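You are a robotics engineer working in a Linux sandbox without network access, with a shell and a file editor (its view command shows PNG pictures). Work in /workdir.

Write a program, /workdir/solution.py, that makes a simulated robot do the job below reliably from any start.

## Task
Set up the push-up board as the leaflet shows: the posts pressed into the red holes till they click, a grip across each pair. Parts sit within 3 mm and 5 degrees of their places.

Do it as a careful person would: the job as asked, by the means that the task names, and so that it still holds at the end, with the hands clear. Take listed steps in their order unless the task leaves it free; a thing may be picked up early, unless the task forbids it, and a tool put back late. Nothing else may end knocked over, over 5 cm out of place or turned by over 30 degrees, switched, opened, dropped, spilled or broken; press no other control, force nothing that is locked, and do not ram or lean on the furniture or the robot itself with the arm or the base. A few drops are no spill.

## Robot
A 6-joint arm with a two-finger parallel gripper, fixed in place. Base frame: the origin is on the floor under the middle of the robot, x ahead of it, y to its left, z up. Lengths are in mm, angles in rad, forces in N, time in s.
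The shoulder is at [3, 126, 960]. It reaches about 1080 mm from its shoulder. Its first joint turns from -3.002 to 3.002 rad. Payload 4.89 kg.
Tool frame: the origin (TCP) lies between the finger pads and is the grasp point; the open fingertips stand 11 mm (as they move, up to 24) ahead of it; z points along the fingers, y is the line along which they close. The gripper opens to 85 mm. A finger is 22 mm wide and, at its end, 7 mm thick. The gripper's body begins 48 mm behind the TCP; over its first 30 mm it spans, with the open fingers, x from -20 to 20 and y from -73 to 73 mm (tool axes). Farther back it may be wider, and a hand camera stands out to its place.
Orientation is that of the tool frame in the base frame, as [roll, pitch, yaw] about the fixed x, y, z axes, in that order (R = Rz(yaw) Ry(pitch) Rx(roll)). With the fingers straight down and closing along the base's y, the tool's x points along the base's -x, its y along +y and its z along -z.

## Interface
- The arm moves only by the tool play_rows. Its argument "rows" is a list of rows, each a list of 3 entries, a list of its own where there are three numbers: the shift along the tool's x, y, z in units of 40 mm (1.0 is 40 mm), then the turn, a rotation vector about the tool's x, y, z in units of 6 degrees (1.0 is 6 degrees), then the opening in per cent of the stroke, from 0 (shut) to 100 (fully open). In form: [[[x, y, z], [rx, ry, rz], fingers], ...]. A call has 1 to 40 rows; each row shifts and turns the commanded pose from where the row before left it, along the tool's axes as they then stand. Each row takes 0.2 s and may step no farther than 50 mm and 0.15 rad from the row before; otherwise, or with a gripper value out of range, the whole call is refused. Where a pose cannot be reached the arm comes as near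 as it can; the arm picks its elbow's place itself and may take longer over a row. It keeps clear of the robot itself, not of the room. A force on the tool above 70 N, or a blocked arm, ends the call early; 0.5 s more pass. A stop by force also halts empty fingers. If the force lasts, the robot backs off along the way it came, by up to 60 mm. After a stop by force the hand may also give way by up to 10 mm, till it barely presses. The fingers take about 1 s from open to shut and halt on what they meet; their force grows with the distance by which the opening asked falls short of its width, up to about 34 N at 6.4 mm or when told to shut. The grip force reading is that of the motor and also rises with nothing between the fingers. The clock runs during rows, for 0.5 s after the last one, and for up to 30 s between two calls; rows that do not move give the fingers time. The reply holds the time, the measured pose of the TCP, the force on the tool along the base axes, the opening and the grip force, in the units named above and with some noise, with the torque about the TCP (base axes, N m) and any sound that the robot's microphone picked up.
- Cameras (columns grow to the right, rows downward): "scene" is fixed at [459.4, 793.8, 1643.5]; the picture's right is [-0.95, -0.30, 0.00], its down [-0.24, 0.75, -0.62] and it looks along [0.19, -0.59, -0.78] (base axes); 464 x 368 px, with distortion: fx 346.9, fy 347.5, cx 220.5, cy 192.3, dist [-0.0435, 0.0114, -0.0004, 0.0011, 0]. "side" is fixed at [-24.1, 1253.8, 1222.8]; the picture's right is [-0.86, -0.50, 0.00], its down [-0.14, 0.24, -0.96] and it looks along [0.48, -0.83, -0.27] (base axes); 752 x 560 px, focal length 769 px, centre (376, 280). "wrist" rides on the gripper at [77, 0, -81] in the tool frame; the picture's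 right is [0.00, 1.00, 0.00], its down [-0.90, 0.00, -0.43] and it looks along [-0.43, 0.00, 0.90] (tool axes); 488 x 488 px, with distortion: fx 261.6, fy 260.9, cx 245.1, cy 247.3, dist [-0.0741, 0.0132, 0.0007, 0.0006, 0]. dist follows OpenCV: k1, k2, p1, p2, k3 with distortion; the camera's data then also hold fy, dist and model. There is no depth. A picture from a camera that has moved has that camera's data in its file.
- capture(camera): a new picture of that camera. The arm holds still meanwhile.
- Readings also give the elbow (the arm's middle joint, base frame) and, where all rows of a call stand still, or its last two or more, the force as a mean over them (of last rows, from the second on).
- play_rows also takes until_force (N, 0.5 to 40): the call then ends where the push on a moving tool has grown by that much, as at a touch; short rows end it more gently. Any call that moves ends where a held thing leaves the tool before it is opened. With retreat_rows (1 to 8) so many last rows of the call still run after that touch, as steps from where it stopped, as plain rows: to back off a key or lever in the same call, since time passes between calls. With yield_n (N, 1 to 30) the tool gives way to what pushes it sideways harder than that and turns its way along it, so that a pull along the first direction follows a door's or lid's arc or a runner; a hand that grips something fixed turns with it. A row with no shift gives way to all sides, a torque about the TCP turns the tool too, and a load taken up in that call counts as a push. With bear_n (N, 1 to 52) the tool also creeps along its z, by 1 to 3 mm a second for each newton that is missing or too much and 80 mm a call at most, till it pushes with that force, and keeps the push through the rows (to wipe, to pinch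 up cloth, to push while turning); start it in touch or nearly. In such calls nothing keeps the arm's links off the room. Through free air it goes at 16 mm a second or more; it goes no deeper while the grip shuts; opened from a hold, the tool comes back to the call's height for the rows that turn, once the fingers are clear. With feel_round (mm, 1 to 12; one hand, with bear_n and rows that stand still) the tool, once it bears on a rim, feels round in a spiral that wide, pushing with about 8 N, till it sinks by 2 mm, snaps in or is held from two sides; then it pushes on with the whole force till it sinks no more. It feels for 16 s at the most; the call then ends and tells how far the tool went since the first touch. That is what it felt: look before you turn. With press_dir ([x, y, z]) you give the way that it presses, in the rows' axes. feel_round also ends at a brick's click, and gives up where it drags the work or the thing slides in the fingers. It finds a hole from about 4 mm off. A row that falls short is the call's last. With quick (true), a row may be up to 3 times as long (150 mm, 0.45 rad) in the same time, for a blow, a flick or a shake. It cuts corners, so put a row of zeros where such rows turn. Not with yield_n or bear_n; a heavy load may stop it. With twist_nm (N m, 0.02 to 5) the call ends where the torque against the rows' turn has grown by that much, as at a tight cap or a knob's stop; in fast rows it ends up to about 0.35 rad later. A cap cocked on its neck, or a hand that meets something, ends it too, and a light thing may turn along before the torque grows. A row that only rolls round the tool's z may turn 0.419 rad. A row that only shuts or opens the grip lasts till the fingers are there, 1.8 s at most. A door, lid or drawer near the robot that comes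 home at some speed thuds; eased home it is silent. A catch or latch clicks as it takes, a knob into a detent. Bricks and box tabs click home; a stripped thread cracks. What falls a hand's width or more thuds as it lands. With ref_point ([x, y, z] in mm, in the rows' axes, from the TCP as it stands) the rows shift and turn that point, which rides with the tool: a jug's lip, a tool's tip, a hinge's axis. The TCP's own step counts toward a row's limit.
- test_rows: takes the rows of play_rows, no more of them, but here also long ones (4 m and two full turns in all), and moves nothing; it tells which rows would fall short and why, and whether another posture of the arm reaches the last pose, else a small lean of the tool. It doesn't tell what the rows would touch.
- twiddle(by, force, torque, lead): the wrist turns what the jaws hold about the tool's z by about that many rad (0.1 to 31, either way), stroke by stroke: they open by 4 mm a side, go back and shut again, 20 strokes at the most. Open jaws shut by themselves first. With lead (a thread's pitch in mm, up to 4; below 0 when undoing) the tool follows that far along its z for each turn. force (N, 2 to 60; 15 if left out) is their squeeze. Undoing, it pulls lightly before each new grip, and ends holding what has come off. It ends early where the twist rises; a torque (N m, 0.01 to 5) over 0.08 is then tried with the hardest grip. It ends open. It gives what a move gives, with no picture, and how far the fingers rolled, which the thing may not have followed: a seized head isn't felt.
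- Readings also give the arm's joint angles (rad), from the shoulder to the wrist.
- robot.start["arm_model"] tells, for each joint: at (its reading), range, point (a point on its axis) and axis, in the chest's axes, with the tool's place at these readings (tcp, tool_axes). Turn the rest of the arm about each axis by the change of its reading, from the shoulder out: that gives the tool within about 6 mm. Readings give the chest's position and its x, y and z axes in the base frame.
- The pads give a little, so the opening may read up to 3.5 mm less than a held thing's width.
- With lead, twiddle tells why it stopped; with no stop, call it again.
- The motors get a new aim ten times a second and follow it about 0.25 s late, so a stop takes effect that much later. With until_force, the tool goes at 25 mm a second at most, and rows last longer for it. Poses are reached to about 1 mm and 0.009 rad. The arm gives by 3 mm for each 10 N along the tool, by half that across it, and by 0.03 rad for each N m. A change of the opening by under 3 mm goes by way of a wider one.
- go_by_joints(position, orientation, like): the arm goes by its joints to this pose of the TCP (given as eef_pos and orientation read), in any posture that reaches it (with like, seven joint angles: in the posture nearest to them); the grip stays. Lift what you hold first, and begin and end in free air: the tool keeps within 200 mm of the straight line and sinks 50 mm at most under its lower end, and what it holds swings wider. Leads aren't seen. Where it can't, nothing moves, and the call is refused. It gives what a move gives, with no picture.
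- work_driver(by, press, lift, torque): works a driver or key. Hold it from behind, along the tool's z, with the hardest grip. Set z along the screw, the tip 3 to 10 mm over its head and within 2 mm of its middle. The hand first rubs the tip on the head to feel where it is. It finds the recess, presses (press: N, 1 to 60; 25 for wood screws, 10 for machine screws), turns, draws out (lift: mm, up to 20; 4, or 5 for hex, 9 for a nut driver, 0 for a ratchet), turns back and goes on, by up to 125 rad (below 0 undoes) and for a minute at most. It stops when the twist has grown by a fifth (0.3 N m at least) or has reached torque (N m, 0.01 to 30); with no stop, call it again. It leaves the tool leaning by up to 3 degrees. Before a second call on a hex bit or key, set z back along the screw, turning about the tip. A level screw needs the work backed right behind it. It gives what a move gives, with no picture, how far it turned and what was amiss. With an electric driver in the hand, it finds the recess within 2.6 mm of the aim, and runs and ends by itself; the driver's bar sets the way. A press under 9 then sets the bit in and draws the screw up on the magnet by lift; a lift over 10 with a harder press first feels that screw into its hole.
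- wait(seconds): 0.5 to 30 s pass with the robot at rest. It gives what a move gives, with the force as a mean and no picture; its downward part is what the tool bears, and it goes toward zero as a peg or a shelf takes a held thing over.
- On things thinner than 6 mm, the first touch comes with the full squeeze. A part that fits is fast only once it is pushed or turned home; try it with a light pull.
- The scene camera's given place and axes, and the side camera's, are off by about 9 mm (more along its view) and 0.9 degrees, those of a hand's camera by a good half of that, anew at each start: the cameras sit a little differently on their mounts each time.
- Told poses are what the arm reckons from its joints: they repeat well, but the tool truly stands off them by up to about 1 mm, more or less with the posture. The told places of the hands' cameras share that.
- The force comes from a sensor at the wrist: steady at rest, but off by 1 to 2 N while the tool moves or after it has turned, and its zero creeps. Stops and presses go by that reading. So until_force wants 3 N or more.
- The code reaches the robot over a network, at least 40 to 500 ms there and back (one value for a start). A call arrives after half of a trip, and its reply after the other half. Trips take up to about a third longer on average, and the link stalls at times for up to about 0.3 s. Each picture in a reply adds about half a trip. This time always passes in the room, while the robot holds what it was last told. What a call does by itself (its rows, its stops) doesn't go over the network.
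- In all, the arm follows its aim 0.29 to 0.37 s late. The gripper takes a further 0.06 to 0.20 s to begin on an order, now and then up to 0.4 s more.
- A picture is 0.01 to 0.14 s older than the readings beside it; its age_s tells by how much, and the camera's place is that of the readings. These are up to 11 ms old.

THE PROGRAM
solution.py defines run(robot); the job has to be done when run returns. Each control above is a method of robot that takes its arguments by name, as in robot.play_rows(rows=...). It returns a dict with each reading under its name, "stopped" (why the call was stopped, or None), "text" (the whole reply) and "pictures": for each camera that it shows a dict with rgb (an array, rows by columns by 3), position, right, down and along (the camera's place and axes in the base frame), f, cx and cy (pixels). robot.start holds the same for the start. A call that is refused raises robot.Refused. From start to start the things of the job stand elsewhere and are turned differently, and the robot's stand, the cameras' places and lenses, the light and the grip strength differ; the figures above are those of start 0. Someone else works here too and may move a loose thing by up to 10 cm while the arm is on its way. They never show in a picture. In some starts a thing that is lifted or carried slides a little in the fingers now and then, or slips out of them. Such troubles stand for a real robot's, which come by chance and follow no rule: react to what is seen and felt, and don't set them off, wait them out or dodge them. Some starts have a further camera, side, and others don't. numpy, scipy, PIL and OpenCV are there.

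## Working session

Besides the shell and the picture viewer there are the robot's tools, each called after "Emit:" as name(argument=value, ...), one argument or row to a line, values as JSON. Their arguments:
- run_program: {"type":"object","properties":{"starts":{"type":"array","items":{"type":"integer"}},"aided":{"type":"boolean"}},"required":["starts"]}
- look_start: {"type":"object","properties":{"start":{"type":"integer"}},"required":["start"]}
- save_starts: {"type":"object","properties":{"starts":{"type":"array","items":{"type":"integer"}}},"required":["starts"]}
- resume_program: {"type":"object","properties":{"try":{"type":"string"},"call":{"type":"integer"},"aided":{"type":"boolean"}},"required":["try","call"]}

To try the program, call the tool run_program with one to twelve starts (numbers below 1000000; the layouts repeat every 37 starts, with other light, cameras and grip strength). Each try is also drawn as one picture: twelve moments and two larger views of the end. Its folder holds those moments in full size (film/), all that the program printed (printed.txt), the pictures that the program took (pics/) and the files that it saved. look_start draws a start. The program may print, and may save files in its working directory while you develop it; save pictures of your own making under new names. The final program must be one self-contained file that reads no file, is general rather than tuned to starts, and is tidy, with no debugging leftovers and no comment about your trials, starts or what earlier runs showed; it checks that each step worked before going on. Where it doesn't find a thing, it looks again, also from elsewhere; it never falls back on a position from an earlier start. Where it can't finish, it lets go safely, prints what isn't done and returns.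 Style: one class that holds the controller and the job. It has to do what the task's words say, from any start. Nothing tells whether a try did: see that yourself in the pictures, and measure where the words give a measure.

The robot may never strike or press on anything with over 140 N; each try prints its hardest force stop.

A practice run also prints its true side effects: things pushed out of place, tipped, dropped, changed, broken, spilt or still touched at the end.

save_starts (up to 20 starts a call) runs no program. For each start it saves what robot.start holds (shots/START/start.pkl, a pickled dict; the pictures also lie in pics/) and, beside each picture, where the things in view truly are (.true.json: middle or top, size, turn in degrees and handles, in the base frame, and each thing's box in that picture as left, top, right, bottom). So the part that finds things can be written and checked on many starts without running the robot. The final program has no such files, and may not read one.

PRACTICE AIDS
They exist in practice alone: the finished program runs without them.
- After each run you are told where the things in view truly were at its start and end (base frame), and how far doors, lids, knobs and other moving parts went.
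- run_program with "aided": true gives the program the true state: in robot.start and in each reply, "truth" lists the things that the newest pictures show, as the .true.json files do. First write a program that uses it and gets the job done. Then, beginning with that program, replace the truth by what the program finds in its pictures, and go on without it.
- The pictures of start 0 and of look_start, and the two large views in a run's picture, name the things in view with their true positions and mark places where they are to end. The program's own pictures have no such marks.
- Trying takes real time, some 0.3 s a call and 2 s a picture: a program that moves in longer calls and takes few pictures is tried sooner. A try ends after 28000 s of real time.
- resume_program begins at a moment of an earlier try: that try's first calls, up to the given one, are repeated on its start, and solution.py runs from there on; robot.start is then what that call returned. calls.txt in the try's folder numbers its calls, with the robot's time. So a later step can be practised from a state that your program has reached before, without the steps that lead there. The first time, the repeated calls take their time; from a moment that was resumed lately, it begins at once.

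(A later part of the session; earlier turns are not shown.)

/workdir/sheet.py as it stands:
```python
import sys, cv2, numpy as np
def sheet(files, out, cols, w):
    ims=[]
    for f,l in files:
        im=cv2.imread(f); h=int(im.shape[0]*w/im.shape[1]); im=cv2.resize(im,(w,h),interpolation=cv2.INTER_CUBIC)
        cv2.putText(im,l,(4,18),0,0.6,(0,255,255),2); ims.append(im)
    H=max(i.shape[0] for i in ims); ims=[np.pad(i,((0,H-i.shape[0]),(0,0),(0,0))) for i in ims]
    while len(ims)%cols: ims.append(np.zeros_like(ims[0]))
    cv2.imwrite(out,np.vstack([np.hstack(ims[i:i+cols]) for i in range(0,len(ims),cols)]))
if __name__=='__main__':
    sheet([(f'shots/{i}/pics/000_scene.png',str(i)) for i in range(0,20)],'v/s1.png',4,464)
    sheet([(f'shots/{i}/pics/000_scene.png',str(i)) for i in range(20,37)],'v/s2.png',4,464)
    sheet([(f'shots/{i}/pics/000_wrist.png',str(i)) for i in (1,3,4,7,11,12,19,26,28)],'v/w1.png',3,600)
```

View /workdir/v/s1.png

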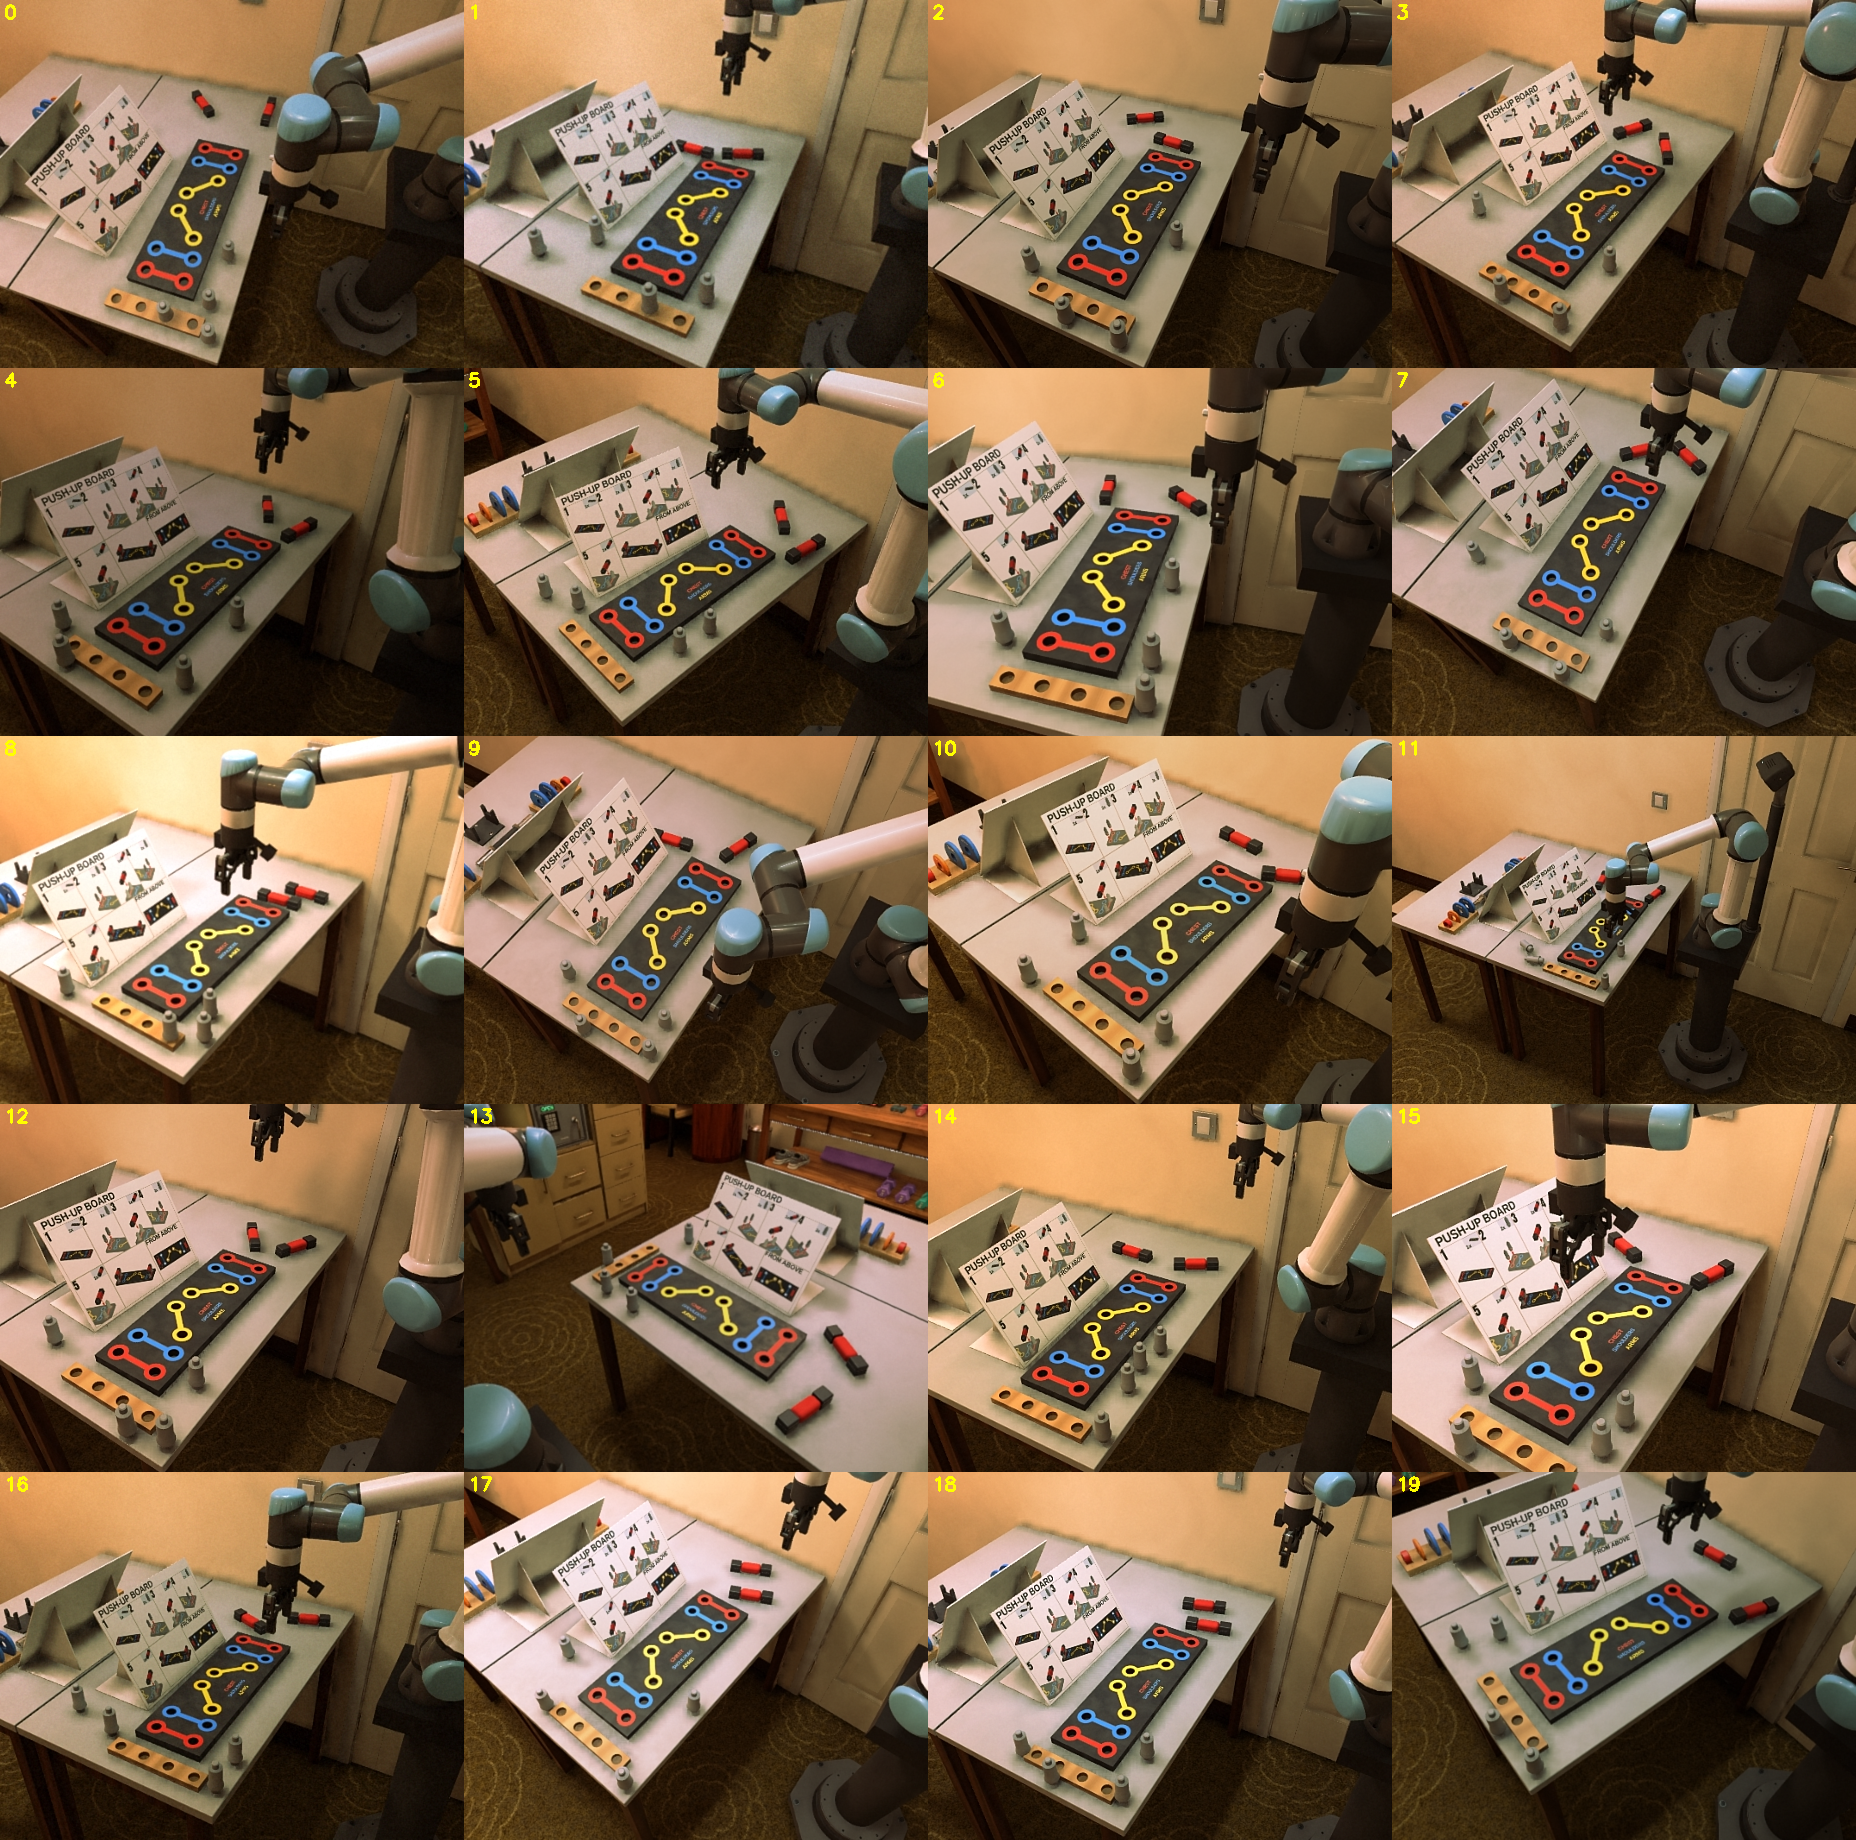

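View /workdir/v/w1.png

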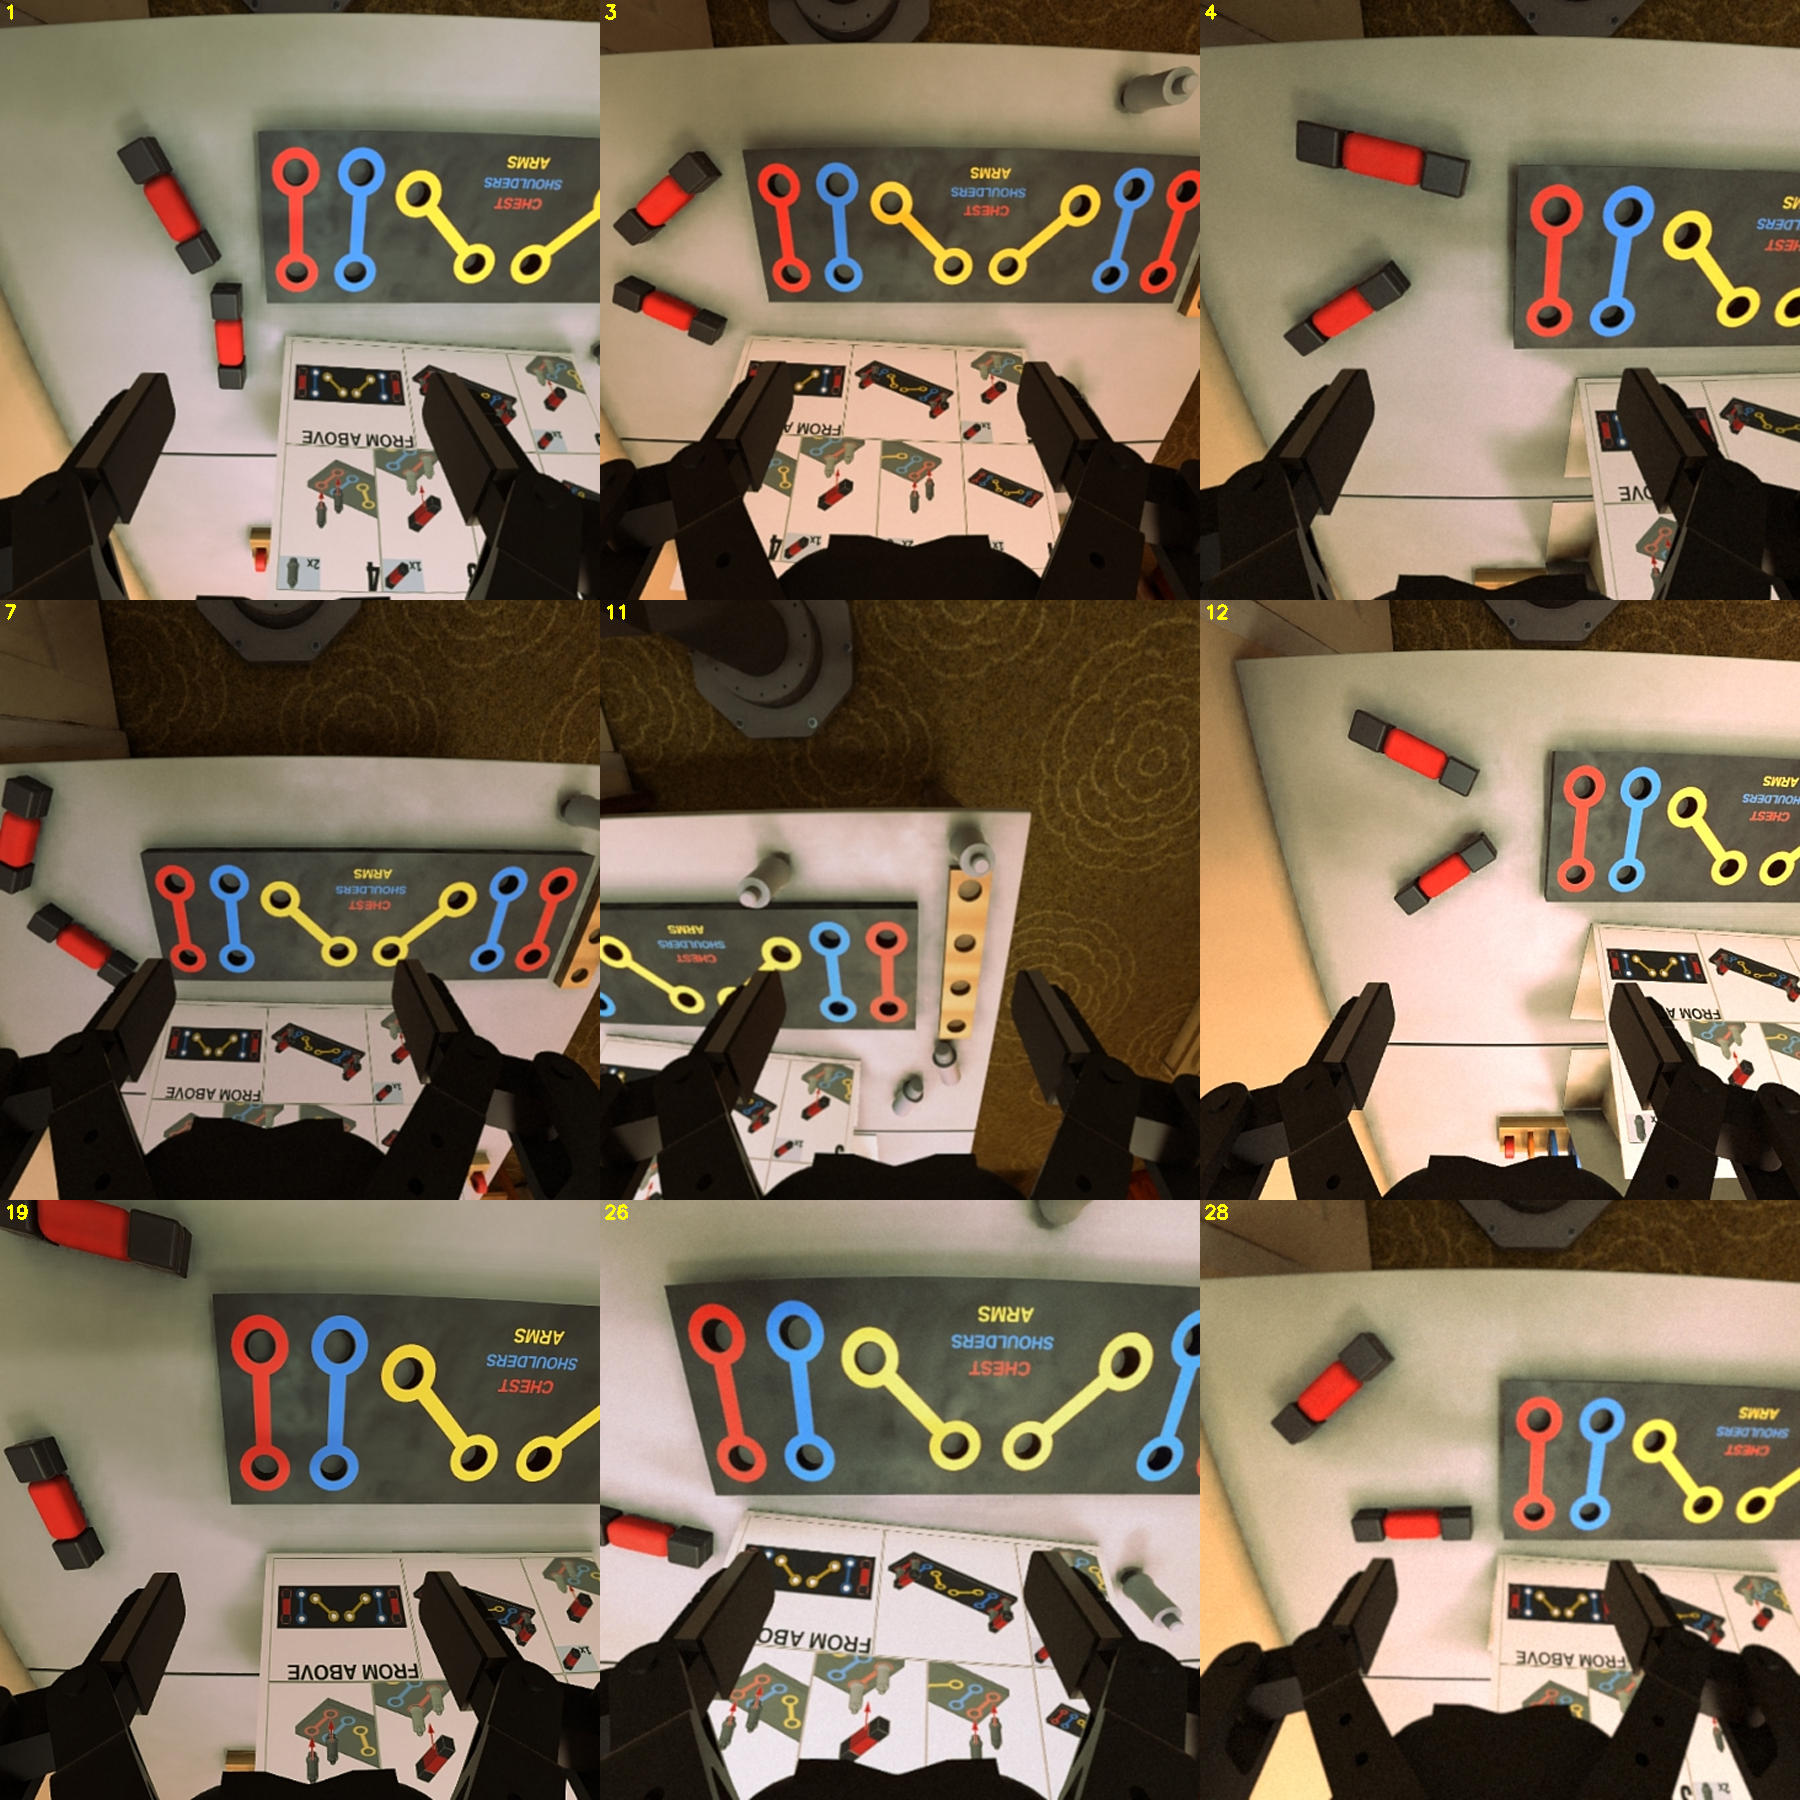

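Emit:
look_start(
  start=11,
)

```text
time: 0.0
eef_pos: [350.4, 360.2, 1008.1]
orientation: [3.142, 0.0, 3.142]
ft_force: [0.0, 0.0, 0.0]
moment: [0.0, 0.0, 0.0]
opening: 85.1
finger_force: 0.1
joint angles: [0.599, -0.059, 0.0, 1.979, 1.918, 1.571, 0.599]
elbow: [35.0, -8.1, 1384.0]
chest position: [0.0, 0.1, 959.9]
chest axes: [[1.0, 0.0, 0.0], [0.0, 1.0, 0.0], [0.0, 0.0, 1.0]]
pictures: runs/003_start11/pics/000_scene.png, runs/003_start11/pics/000_wrist.png, runs/003_start11/pics/000_side.png
```

```bash
cd /workdir; python3 -c "
import cv2
for i in (9,11,26,34):
    im=cv2.imread(f'shots/{i}/pics/000_side.png'); print(im.shape)
im=cv2.imread('shots/11/pics/000_side.png'); cv2.imwrite('v/a.png',cv2.resize(im,None,fx=2,fy=2,interpolation=cv2.INTER_CUBIC))
"
```

```text
(560, 752, 3)
(560, 752, 3)
(560, 752, 3)
(560, 752, 3)
```

View /workdir/v/a.png

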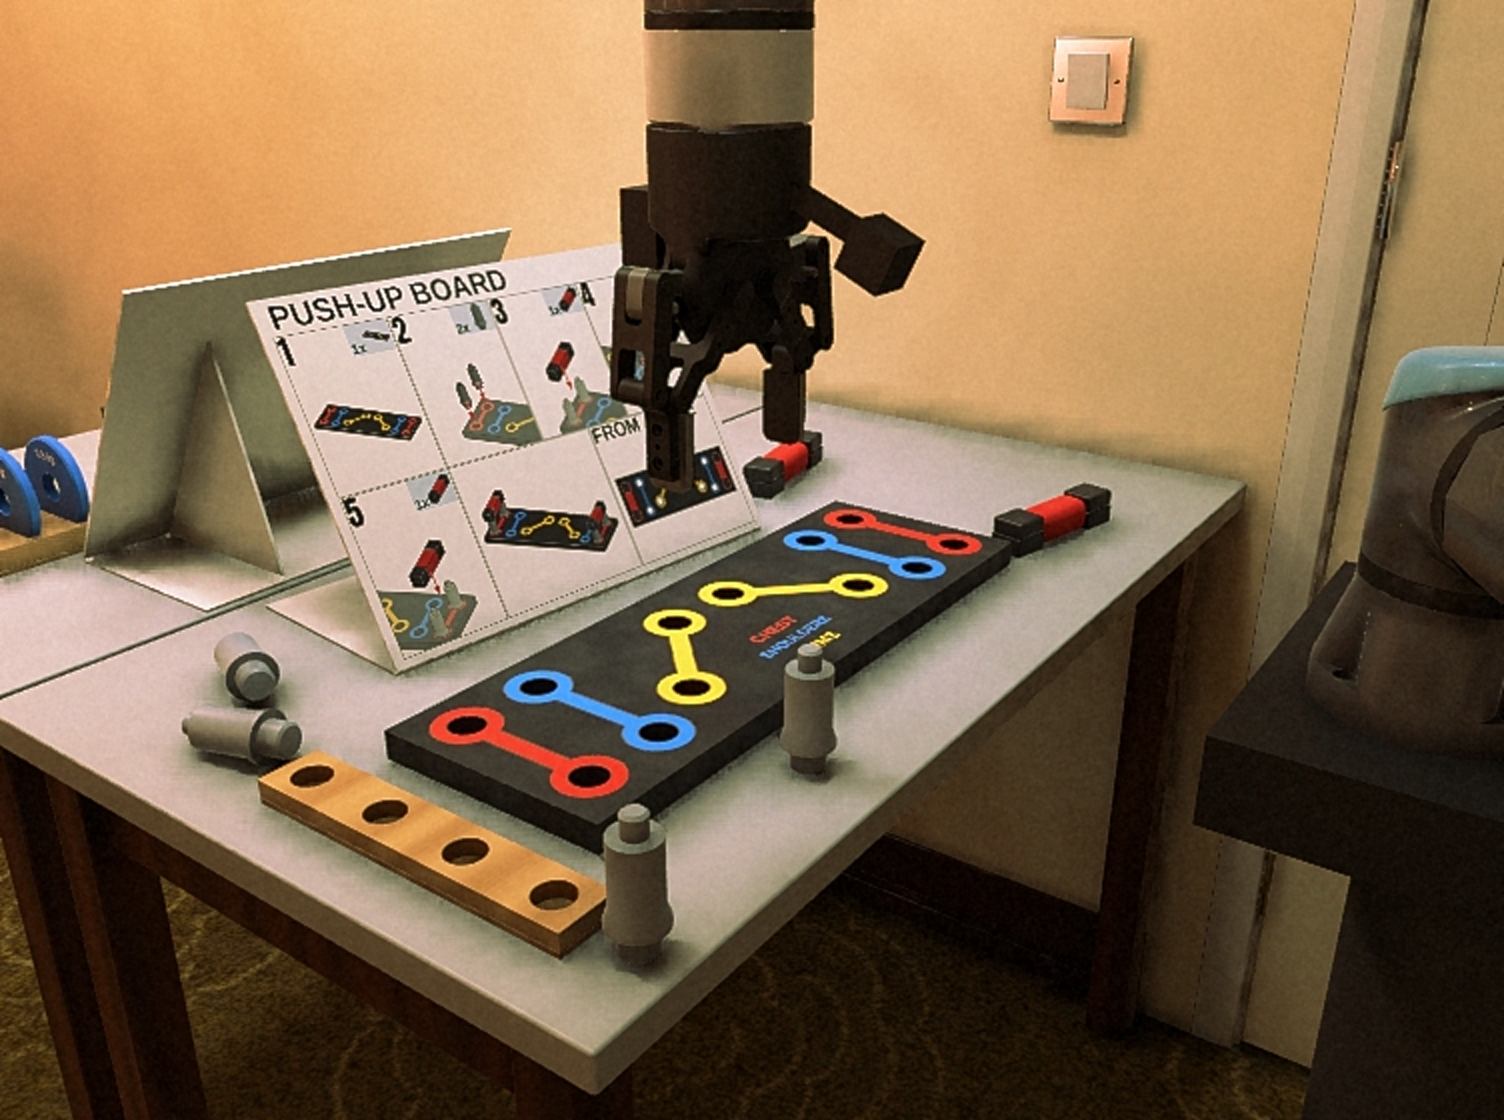

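```bash
cd /workdir; cat > base.py <<'E'
import numpy as np, pickle, json
from scipy.spatial.transform import Rotation as Rot
def rpy(o): return Rot.from_euler('xyz',o).as_matrix()
def down(yaw=0.0, tilt=0.0):
    return Rot.from_euler('z',yaw).as_matrix()@Rot.from_euler('y',-tilt).as_matrix()@np.diag([-1.,1,-1])
class B:
    def __init__(s,robot):
        s.r=robot; s.last=robot.start; s.grip=100; s.sync(); s.log=[]
    def sync(s):
        s.p=np.array(s.last['eef_pos'],float); s.R=rpy(s.last['orientation'])
    def rows(s,p,R,step=45,astep=0.14,grip=None):
        p=np.array(p,float)
        if grip is not None: s.grip=grip
        rv=Rot.from_matrix(s.R.T@R).as_rotvec()
        n=max(1,int(np.ceil(max(np.linalg.norm(p-s.p)/step,np.linalg.norm(rv)/astep))))
        d=(p-s.p)/n; out=[]; Rc=s.R
        for i in range(n):
            out.append([(Rc.T@d/40).tolist(),(rv/n/np.radians(6)).tolist(),s.grip]); Rc=Rc@Rot.from_rotvec(rv/n).as_matrix()
        s.p,s.R=p,R
        return out
    def still(s,n=1,grip=None):
        if grip is not None: s.grip=grip
        return [[[0,0,0],[0,0,0],s.grip]]*n
    def play(s,rows,tag='',**k):
        while rows:
            s.last=s.r.play_rows(rows=rows[:40],**k); rows=rows[40:]
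        s.show(tag); return s.last
    def show(s,tag):
        l=s.last
        e=np.array(l['eef_pos'])-s.p; er=Rot.from_matrix(rpy(l['orientation'])@s.R.T).as_rotvec()
        extra=[x for x in l['text'].split('\n') if x.split(':')[0] not in('time','eef_pos','orientation','ft_force','moment','opening','finger_force','joint angles','elbow','chest position','chest axes')]
        print(tag,'t',l['time'],l['eef_pos'],'err',e.round(1),er.round(3),'F',l['ft_force'],'M',l['moment'],'open',l['opening'],l['finger_force'],'stop',l['stopped'],list(l.get('pictures',{})),extra)
    def go(s,p,R=None,tag='',step=45,grip=None,**k):
        return s.play(s.rows(p,s.R if R is None else R,step=step,grip=grip),tag,**k)
    def cap(s,cam='wrist'):
        r=s.r.capture(camera=cam); s.log.append(r); return r
    def save(s,name='log.pkl'): pickle.dump([s.r.start]+s.log,open(name,'wb'))
E
cat > ex.py <<'E'
def run(robot):
    b=B(robot)
    T=robot.start['truth']; print(T)
    b.go([450,300,1100],down(0),'a'); r=b.cap(); print(r['text']); print(r.keys())
    b.play(b.still(2),'still')
    b.go([450,300,1100],down(0),'a2')
    # leaflet
    b.go([600,100,960],down(0,0.6),'leaf'); b.cap()
    b.go([600,100,1100],down(0),'up')
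    # post at 362,430 from near
    b.go([362,430,1000],down(0),'p0'); b.cap()
    b.go([362,430,900],down(0),'p1'); b.cap()
    b.go([362,430,860],down(0),'p2'); b.cap()
    b.go([362,430,860],down(1.57),'p3'); b.cap()
    b.go([362,430,1000],down(0),'p4')
    b.go([680,420,1000],down(0),'l0'); b.cap()
    b.go([720,430,880],down(0),'l1'); b.cap()
    b.go([720,430,880],down(-1.57),'l2'); b.cap()
    b.go([720,430,1050],down(-1.57),'l3'); b.cap()
    b.go([475,340,1050],down(0),'h0'); 
    b.go([520,340,850],down(0),'h1'); b.cap()
    b.go([520,340,1000],down(0),'h0'); 
    b.go([470,-275,1000],down(0),'g0'); b.cap()
    b.go([470,-275,850],down(0),'g1'); b.cap()
    b.go([470,-275,1000],down(0),'g0');
    b.save()
E
cat base.py ex.py > solution.py
```

```text
(no output)
```

Emit:
run_program(
  starts=[11],
  aided=true,
)

```text
start 11: the program ran to its end; ended at 55 s after 33 calls; force stops 0; side effects: none; picture: runs/004_start11/film.png
truly, at the start (base frame, mm): handle grip middle [437.0, -275.0, 757.0], turned 78.0 degrees; handle grip middle [746.0, -267.0, 757.0], turned 102.0 degrees; handle post middle [362.0, 430.0, 784.0], turned -115.0 degrees; handle post middle [392.0, 220.0, 784.0], turned 174.0 degrees; handle post middle [797.0, 369.0, 757.0], turned 66.0 degrees; handle post middle [712.0, 431.0, 757.0], turned 88.0 degrees; push-up board middle [530.0, 100.0, 752.0], turned -90.0 degrees
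truly, at the end (base frame, mm): handle grip middle [437.0, -275.0, 757.0], turned 78.0 degrees; handle grip middle [746.0, -267.0, 757.0], turned 102.0 degrees; handle post middle [362.0, 430.0, 784.0], turned -115.0 degrees; handle post middle [392.0, 220.0, 784.0], turned 174.0 degrees; handle post middle [797.0, 369.0, 757.0], turned 66.0 degrees; handle post middle [712.0, 431.0, 757.0], turned 88.0 degrees; light switch rocker middle [550.0, -536.0, 1143.0], turned to 7.0 degrees (shut -7.0, open 7.0)
truly, parts that move: light switch rocker turns from -7 (shut) to 7 (open) degrees: 7 at the start, 7 to 7 on the way, 7 at the end
[2.269, -3.665]"]
p3 t 21.7 [362.1, 430.3, 860.3] err [0.1 0.3 0.3] [0.    0.004 0.001] F [-3.7, 0.1, -3.3] M [0.01, -0.52, 0.0] open 85.1 0.0 stop None [] ["joints allow a turn about the tool's z of: [3.84, -2.094]"]
p4 t 25.7 [362.1, 430.1, 1000.7] err [0.1 0.1 0.7] [0.004 0.002 0.   ] F [-0.7, -0.2, -0.8] M [0.02, -0.1, -0.01] open 85.1 0.0 stop None [] ["joints allow a turn about the tool's z of: [2.269, -3.665]"]
l0 t 28.2 [680.4, 419.2, 999.8] err [ 0.4 -0.8 -0.2] [0.002 0.005 0.002] F [0.3, -0.3, -0.1] M [0.02, 0.04, -0.01] open 85.1 0.1 stop None [] ["joints allow a turn about the tool's z of: [2.618, -3.316]"]
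l1 t 30.2 [720.4, 429.8, 880.3] err [ 0.4 -0.2  0.3] [0.002 0.004 0.002] F [-0.6, -0.1, 0.1] M [0.0, -0.11, 0.02] open 85.1 0.1 stop None [] ["joints allow a turn about the tool's z of: [2.618, -3.316]"]
l2 t 34.1 [720.3, 429.4, 880.5] err [ 0.3 -0.6  0.5] [ 0.002  0.001 -0.006] F [2.6, -0.4, 3.0] M [0.01, 0.36, 0.0] open 85.1 0.0 stop None [] ["joints allow a turn about the tool's z of: [1.047, -4.887]"]
l3 t 36.3 [720.5, 429.5, 1051.1] err [ 0.5 -0.5  1.1] [ 0.002 -0.002 -0.004] F [3.3, 0.4, 2.6] M [-0.08, 0.46, -0.02] open 85.1 0.1 stop None [] ["joints allow a turn about the tool's z of: [1.047, -4.887]"]
h0 t 40.1 [475.6, 339.7, 1050.1] err [ 0.6 -0.3  0.1] [ 0.004 -0.    -0.004] F [-0.4, 0.3, -0.6] M [-0.03, -0.05, -0.01] open 85.1 0.0 stop None [] ["joints allow a turn about the tool's z of: [2.618, -3.491]"]
h1 t 42.1 [519.5, 340.2, 850.8] err [-0.5  0.2  0.8] [ 0.002  0.003 -0.006] F [0.4, -0.6, -0.4] M [0.1, 0.05, 0.02] open 85.1 0.0 stop None [] ["joints allow a turn about the tool's z of: [2.618, -3.316]"]
h0 t 44.4 [519.7, 340.1, 1000.7] err [-0.3  0.1  0.7] [ 0.004 -0.    -0.006] F [-0.3, -0.2, -0.9] M [0.04, -0.03, -0.02] open 85.1 0.0 stop None [] ["joints allow a turn about the tool's z of: [2.618, -3.316]"]
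g0 t 49.0 [469.2, -274.5, 1000.4] err [-0.8  0.5  0.4] [ 0.004  0.001 -0.006] F [-0.1, -0.1, -0.8] M [0.01, 0.0, -0.02] open 85.1 0.0 stop None [] ["joints allow a turn about the tool's z of: [3.84, -2.094]"]
g1 t 52.1 [468.9, -274.6, 850.5] err [-1.1  0.4  0.5] [ 0.004 -0.    -0.006] F [-0.4, 0.4, -0.6] M [-0.05, -0.05, -0.02] open 85.1 0.1 stop None [] ["joints allow a turn about the tool's z of: [3.84, -2.094]"]
g0 t 54.4 [469.1, -274.4, 1000.9] err [-0.9  0.6  0.9] [ 0.002 -0.    -0.006] F [-0.6, 0.0, -0.6] M [0.0, -0.08, -0.02] open 85.1 0.1 stop None [] ["joints allow a turn about the tool's z of: [3.84, -2.094]"]
```

```bash
cd /workdir; ls runs/004_start11 runs/004_start11/pics | head -70 | tr '\n' ' '; head -c 4500 runs/004_start11/printed.txt | tail -c 3000; python3 -c "
from sheet import sheet
import glob
f=sorted(glob.glob('runs/004_start11/pics/*wrist.png'))
sheet([(x,x.split('/')[-1][:3]) for x in f[1:13]],'v/a.png',4,488)
"
```

```text
runs/004_start11: calls.txt film film.png log.pkl pics printed.txt solution.py  runs/004_start11/pics: 000_scene.json 000_scene.png 000_side.json 000_side.png 000_wrist.json 000_wrist.png 002_wrist.json 002_wrist.png 007_wrist.json 007_wrist.png 011_wrist.json 011_wrist.png 013_wrist.json 013_wrist.png 015_wrist.json 015_wrist.png 018_wrist.json 018_wrist.png 022_wrist.json 022_wrist.png 024_wrist.json 024_wrist.png 027_wrist.json 027_wrist.png 029_wrist.json 029_wrist.png 033_wrist.json 033_wrist.png 037_wrist.json 037_wrist.png 039_wrist.json 039_wrist.png [2.618, -3.316]"]
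a2 t 4.6 [449.9, 300.1, 1100.4] err [-0.1  0.1  0.4] [-0.     0.    -0.002] F [-0.7, 0.2, -0.9] M [-0.05, -0.11, 0.0] open 85.1 0.1 stop None [] ['mean force: [-0.75, 0.07, -0.69]', "joints allow a turn about the tool's z of: [2.618, -3.316]"]
leaf t 7.1 [599.5, 99.5, 960.3] err [-0.5 -0.5  0.3] [-0.     0.003 -0.001] F [0.0, -0.2, -1.0] M [0.01, -0.05, 0.0] open 85.1 0.0 stop None [] ["joints allow a turn about the tool's z of: [3.142, -2.967]"]
up t 9.5 [599.1, 99.8, 1100.3] err [-0.9 -0.2  0.3] [-0.004 -0.002 -0.002] F [0.1, -0.1, -0.8] M [0.02, 0.02, -0.01] open 85.1 0.0 stop None [] ["joints allow a turn about the tool's z of: [2.967, -2.967]"]
p0 t 13.4 [362.2, 429.5, 1000.0] err [ 0.2 -0.5  0. ] [-0.001  0.    -0.002] F [0.1, -0.1, -0.1] M [0.01, 0.02, 0.0] open 85.1 0.1 stop None [] ["joints allow a turn about the tool's z of: [2.269, -3.665]"]
p1 t 16.3 [362.1, 430.3, 900.7] err [0.1 0.3 0.7] [-0.001  0.    -0.002] F [-0.3, -0.5, 0.2] M [0.06, -0.05, 0.01] open 85.1 0.1 stop None [] ["joints allow a turn about the tool's z of: [2.269, -3.665]"]
p2 t 17.9 [362.1, 430.2, 860.1] err [0.1 0.2 0.1] [-0.001  0.002 -0.002] F [-0.3, 0.1, 0.2] M [-0.01, -0.06, 0.02] open 85.1 0.1 stop None [] ["joints allow a turn about the tool's z of: [2.269, -3.665]"]
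p3 t 21.7 [362.1, 430.3, 860.3] err [0.1 0.3 0.3] [0.    0.004 0.001] F [-3.7, 0.1, -3.3] M [0.01, -0.52, 0.0] open 85.1 0.0 stop None [] ["joints allow a turn about the tool's z of: [3.84, -2.094]"]
p4 t 25.7 [362.1, 430.1, 1000.7] err [0.1 0.1 0.7] [0.004 0.002 0.   ] F [-0.7, -0.2, -0.8] M [0.02, -0.1, -0.01] open 85.1 0.0 stop None [] ["joints allow a turn about the tool's z of: [2.269, -3.665]"]
l0 t 28.2 [680.4, 419.2, 999.8] err [ 0.4 -0.8 -0.2] [0.002 0.005 0.002] F [0.3, -0.3, -0.1] M [0.02, 0.04, -0.01] open 85.1 0.1 stop None [] ["joints allow a turn about the tool's z of: [2.618, -3.316]"]
l1 t 30.2 [720.4, 429.8, 880.3] err [ 0.4 -0.2  0.3] [0.002 0.004 0.002] F [-0.6, -0.1, 0.1] M [0.0, -0.11, 0.02] open 85.1 0.1 stop None [] ["joints allow a turn about the tool's z of: [2.618, -3.316]"]
l2 t 34.1 [720.3, 429.4, 880.5] err [ 0.3 -0.6  0.5] [ 0.002  0.001 -0.006] F [2.6, -0.4, 3.0] M [0.01, 0.36, 0.0] open 85.1 0.0 stop None [] ["joints allow a turn about the tool's z of: [1.047, -4.887]"]
l3 t 36.3 [720.5, 429.5, 1051.1] err [ 0.5 -0.5  1.1] [ 0.002 -0.002 -0.004] F [3.3, 0.4, 2.6] M [-0.08, 0.46, -0.02] open 85.1 0.1 stop None [] ["joints allow a turn about the tool's z of: [1.047, -4.887]"]
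h0 t 40.1 [475.6, 339.7, 1050.1] err [ 0.6 -0.3  0.1] [ 0.004 -0.    -0.004] F [-0.4, 0.3, -0.6] M [-0.03, -0.05, -0.01] open 85.1 0.0 stop None [] ["joints allow a turn about the tool's z of: [2.618, -3.491]"]
h1 t 42.1 [519.5, 340.2, 850.8] err [-0.5  0.2  0.8] [ 0.002  0.003 -0.006] F [0.4, -0.6, -0.4] M [0.1, 0.05, 0.02] open 85.1 0.0 stop None [] ["joints allow a turn about the tool's z of: [2.618, -3.316]"]
h0 t 44.4 [519.7, 340.1, 1000.7] err [-0.3  0.1  0.7] [ 0.004 -0
```

View /workdir/v/a.png

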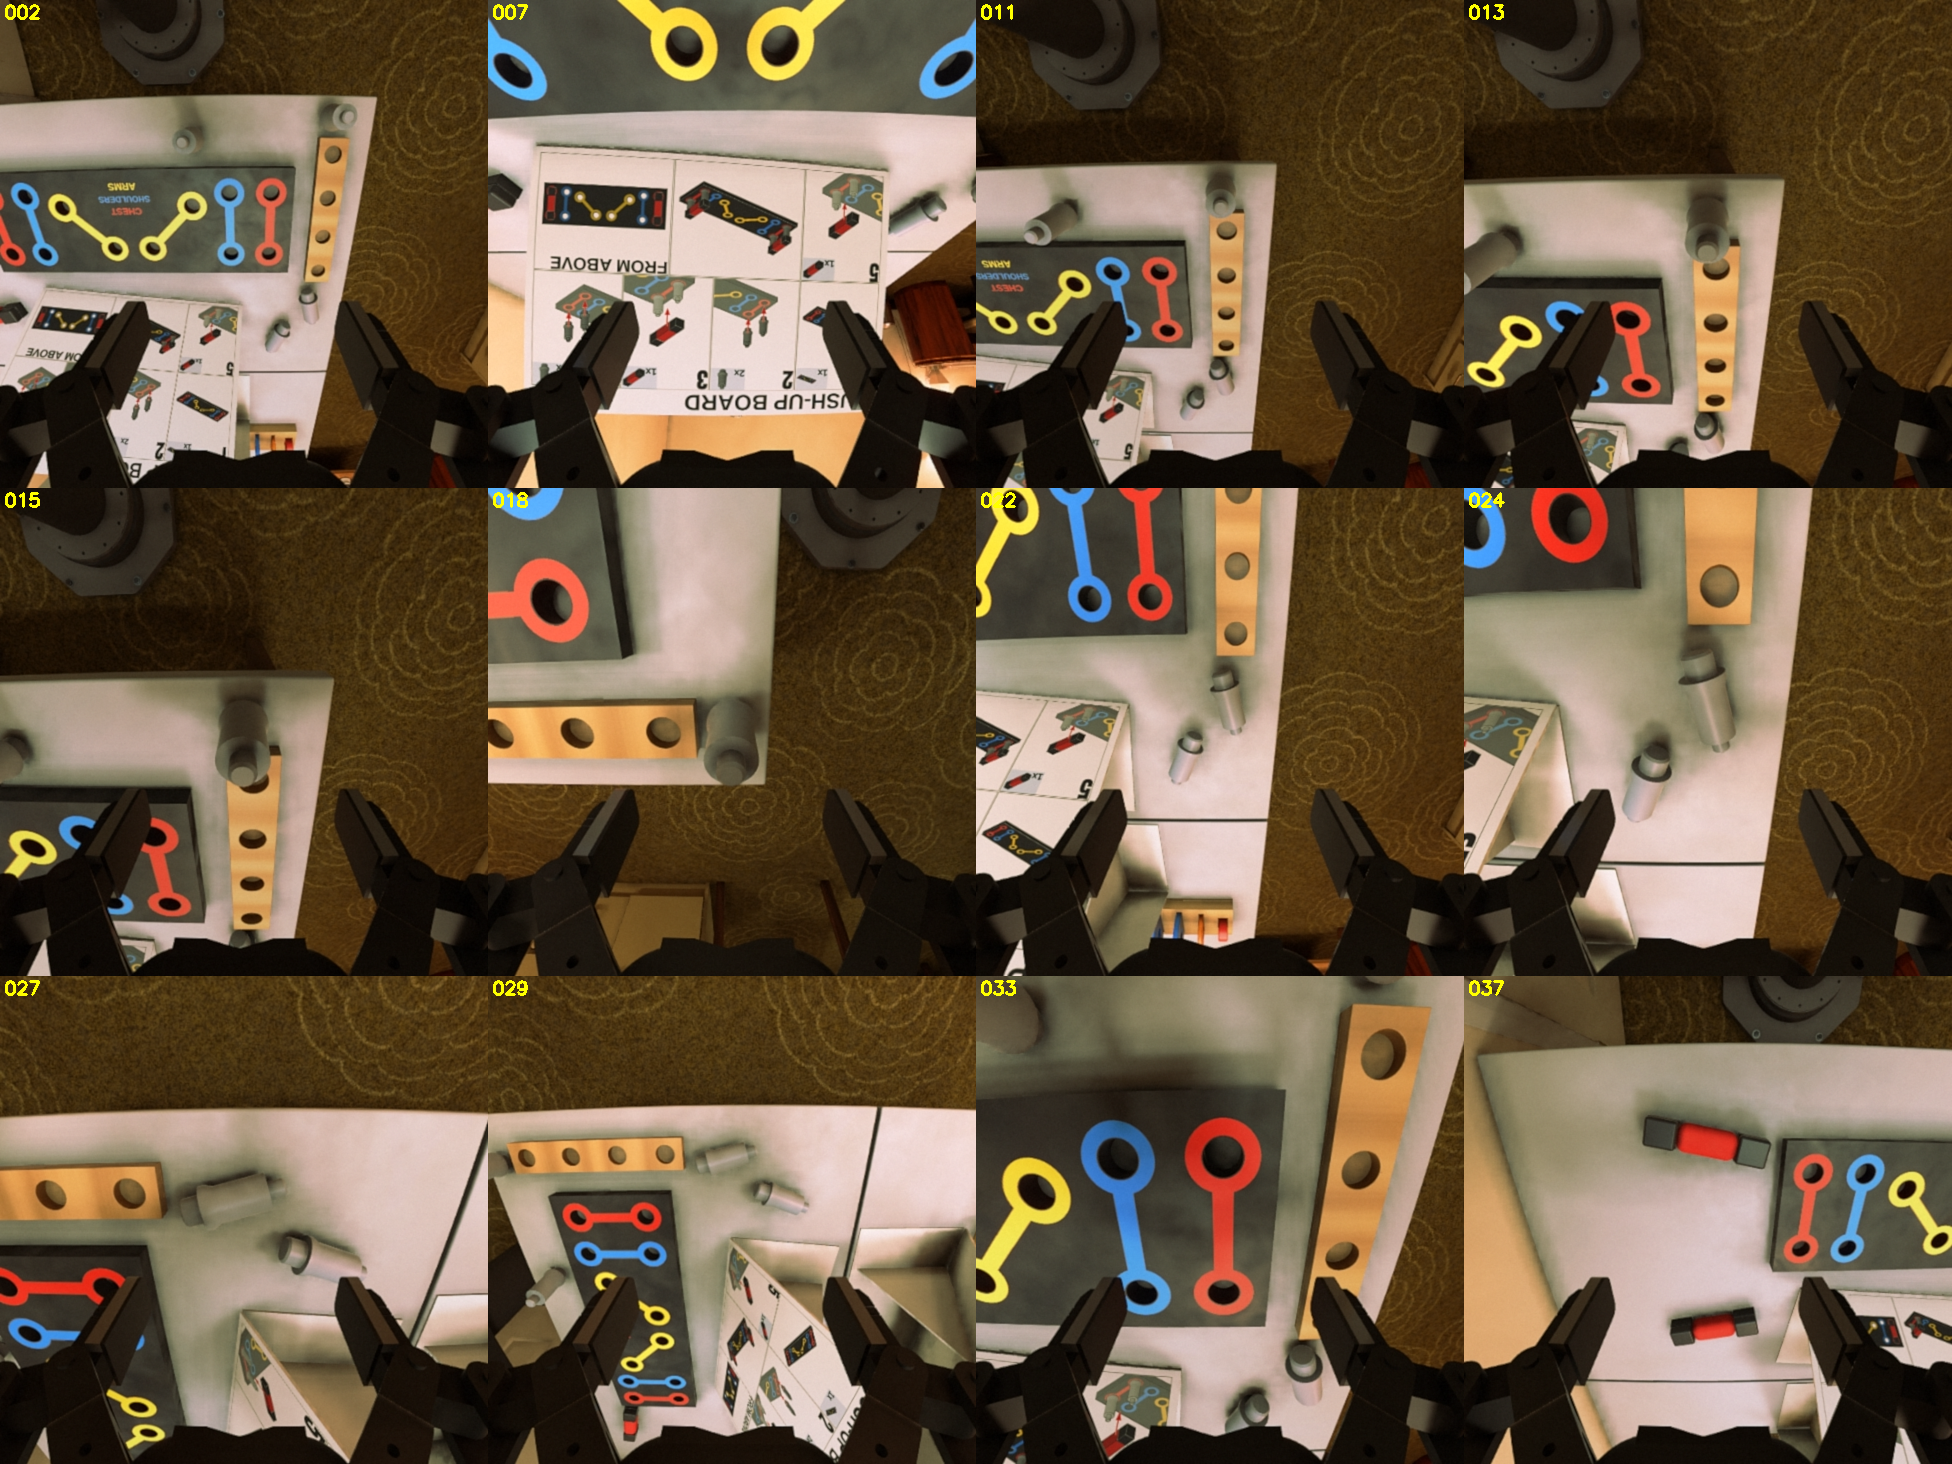

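```bash
cd /workdir; python3 -c "
import cv2, numpy as np
def c(n,x,y,w,h,s,rot=False):
    im=cv2.imread(f'runs/004_start11/pics/{n}.png')[y:y+h,x:x+w]
    if rot: im=im[::-1,::-1]
    return cv2.resize(im,(int(w*s),int(h*s)),interpolation=cv2.INTER_CUBIC)
a=c('007_wrist',30,130,400,290,3,True)
b=np.hstack([c('015_wrist',190,190,100,125,4),c('027_wrist',175,170,200,125,4)])
cv2.imwrite('v/a.png',np.vstack([a,b]))
"
```

```text
(no output)
```

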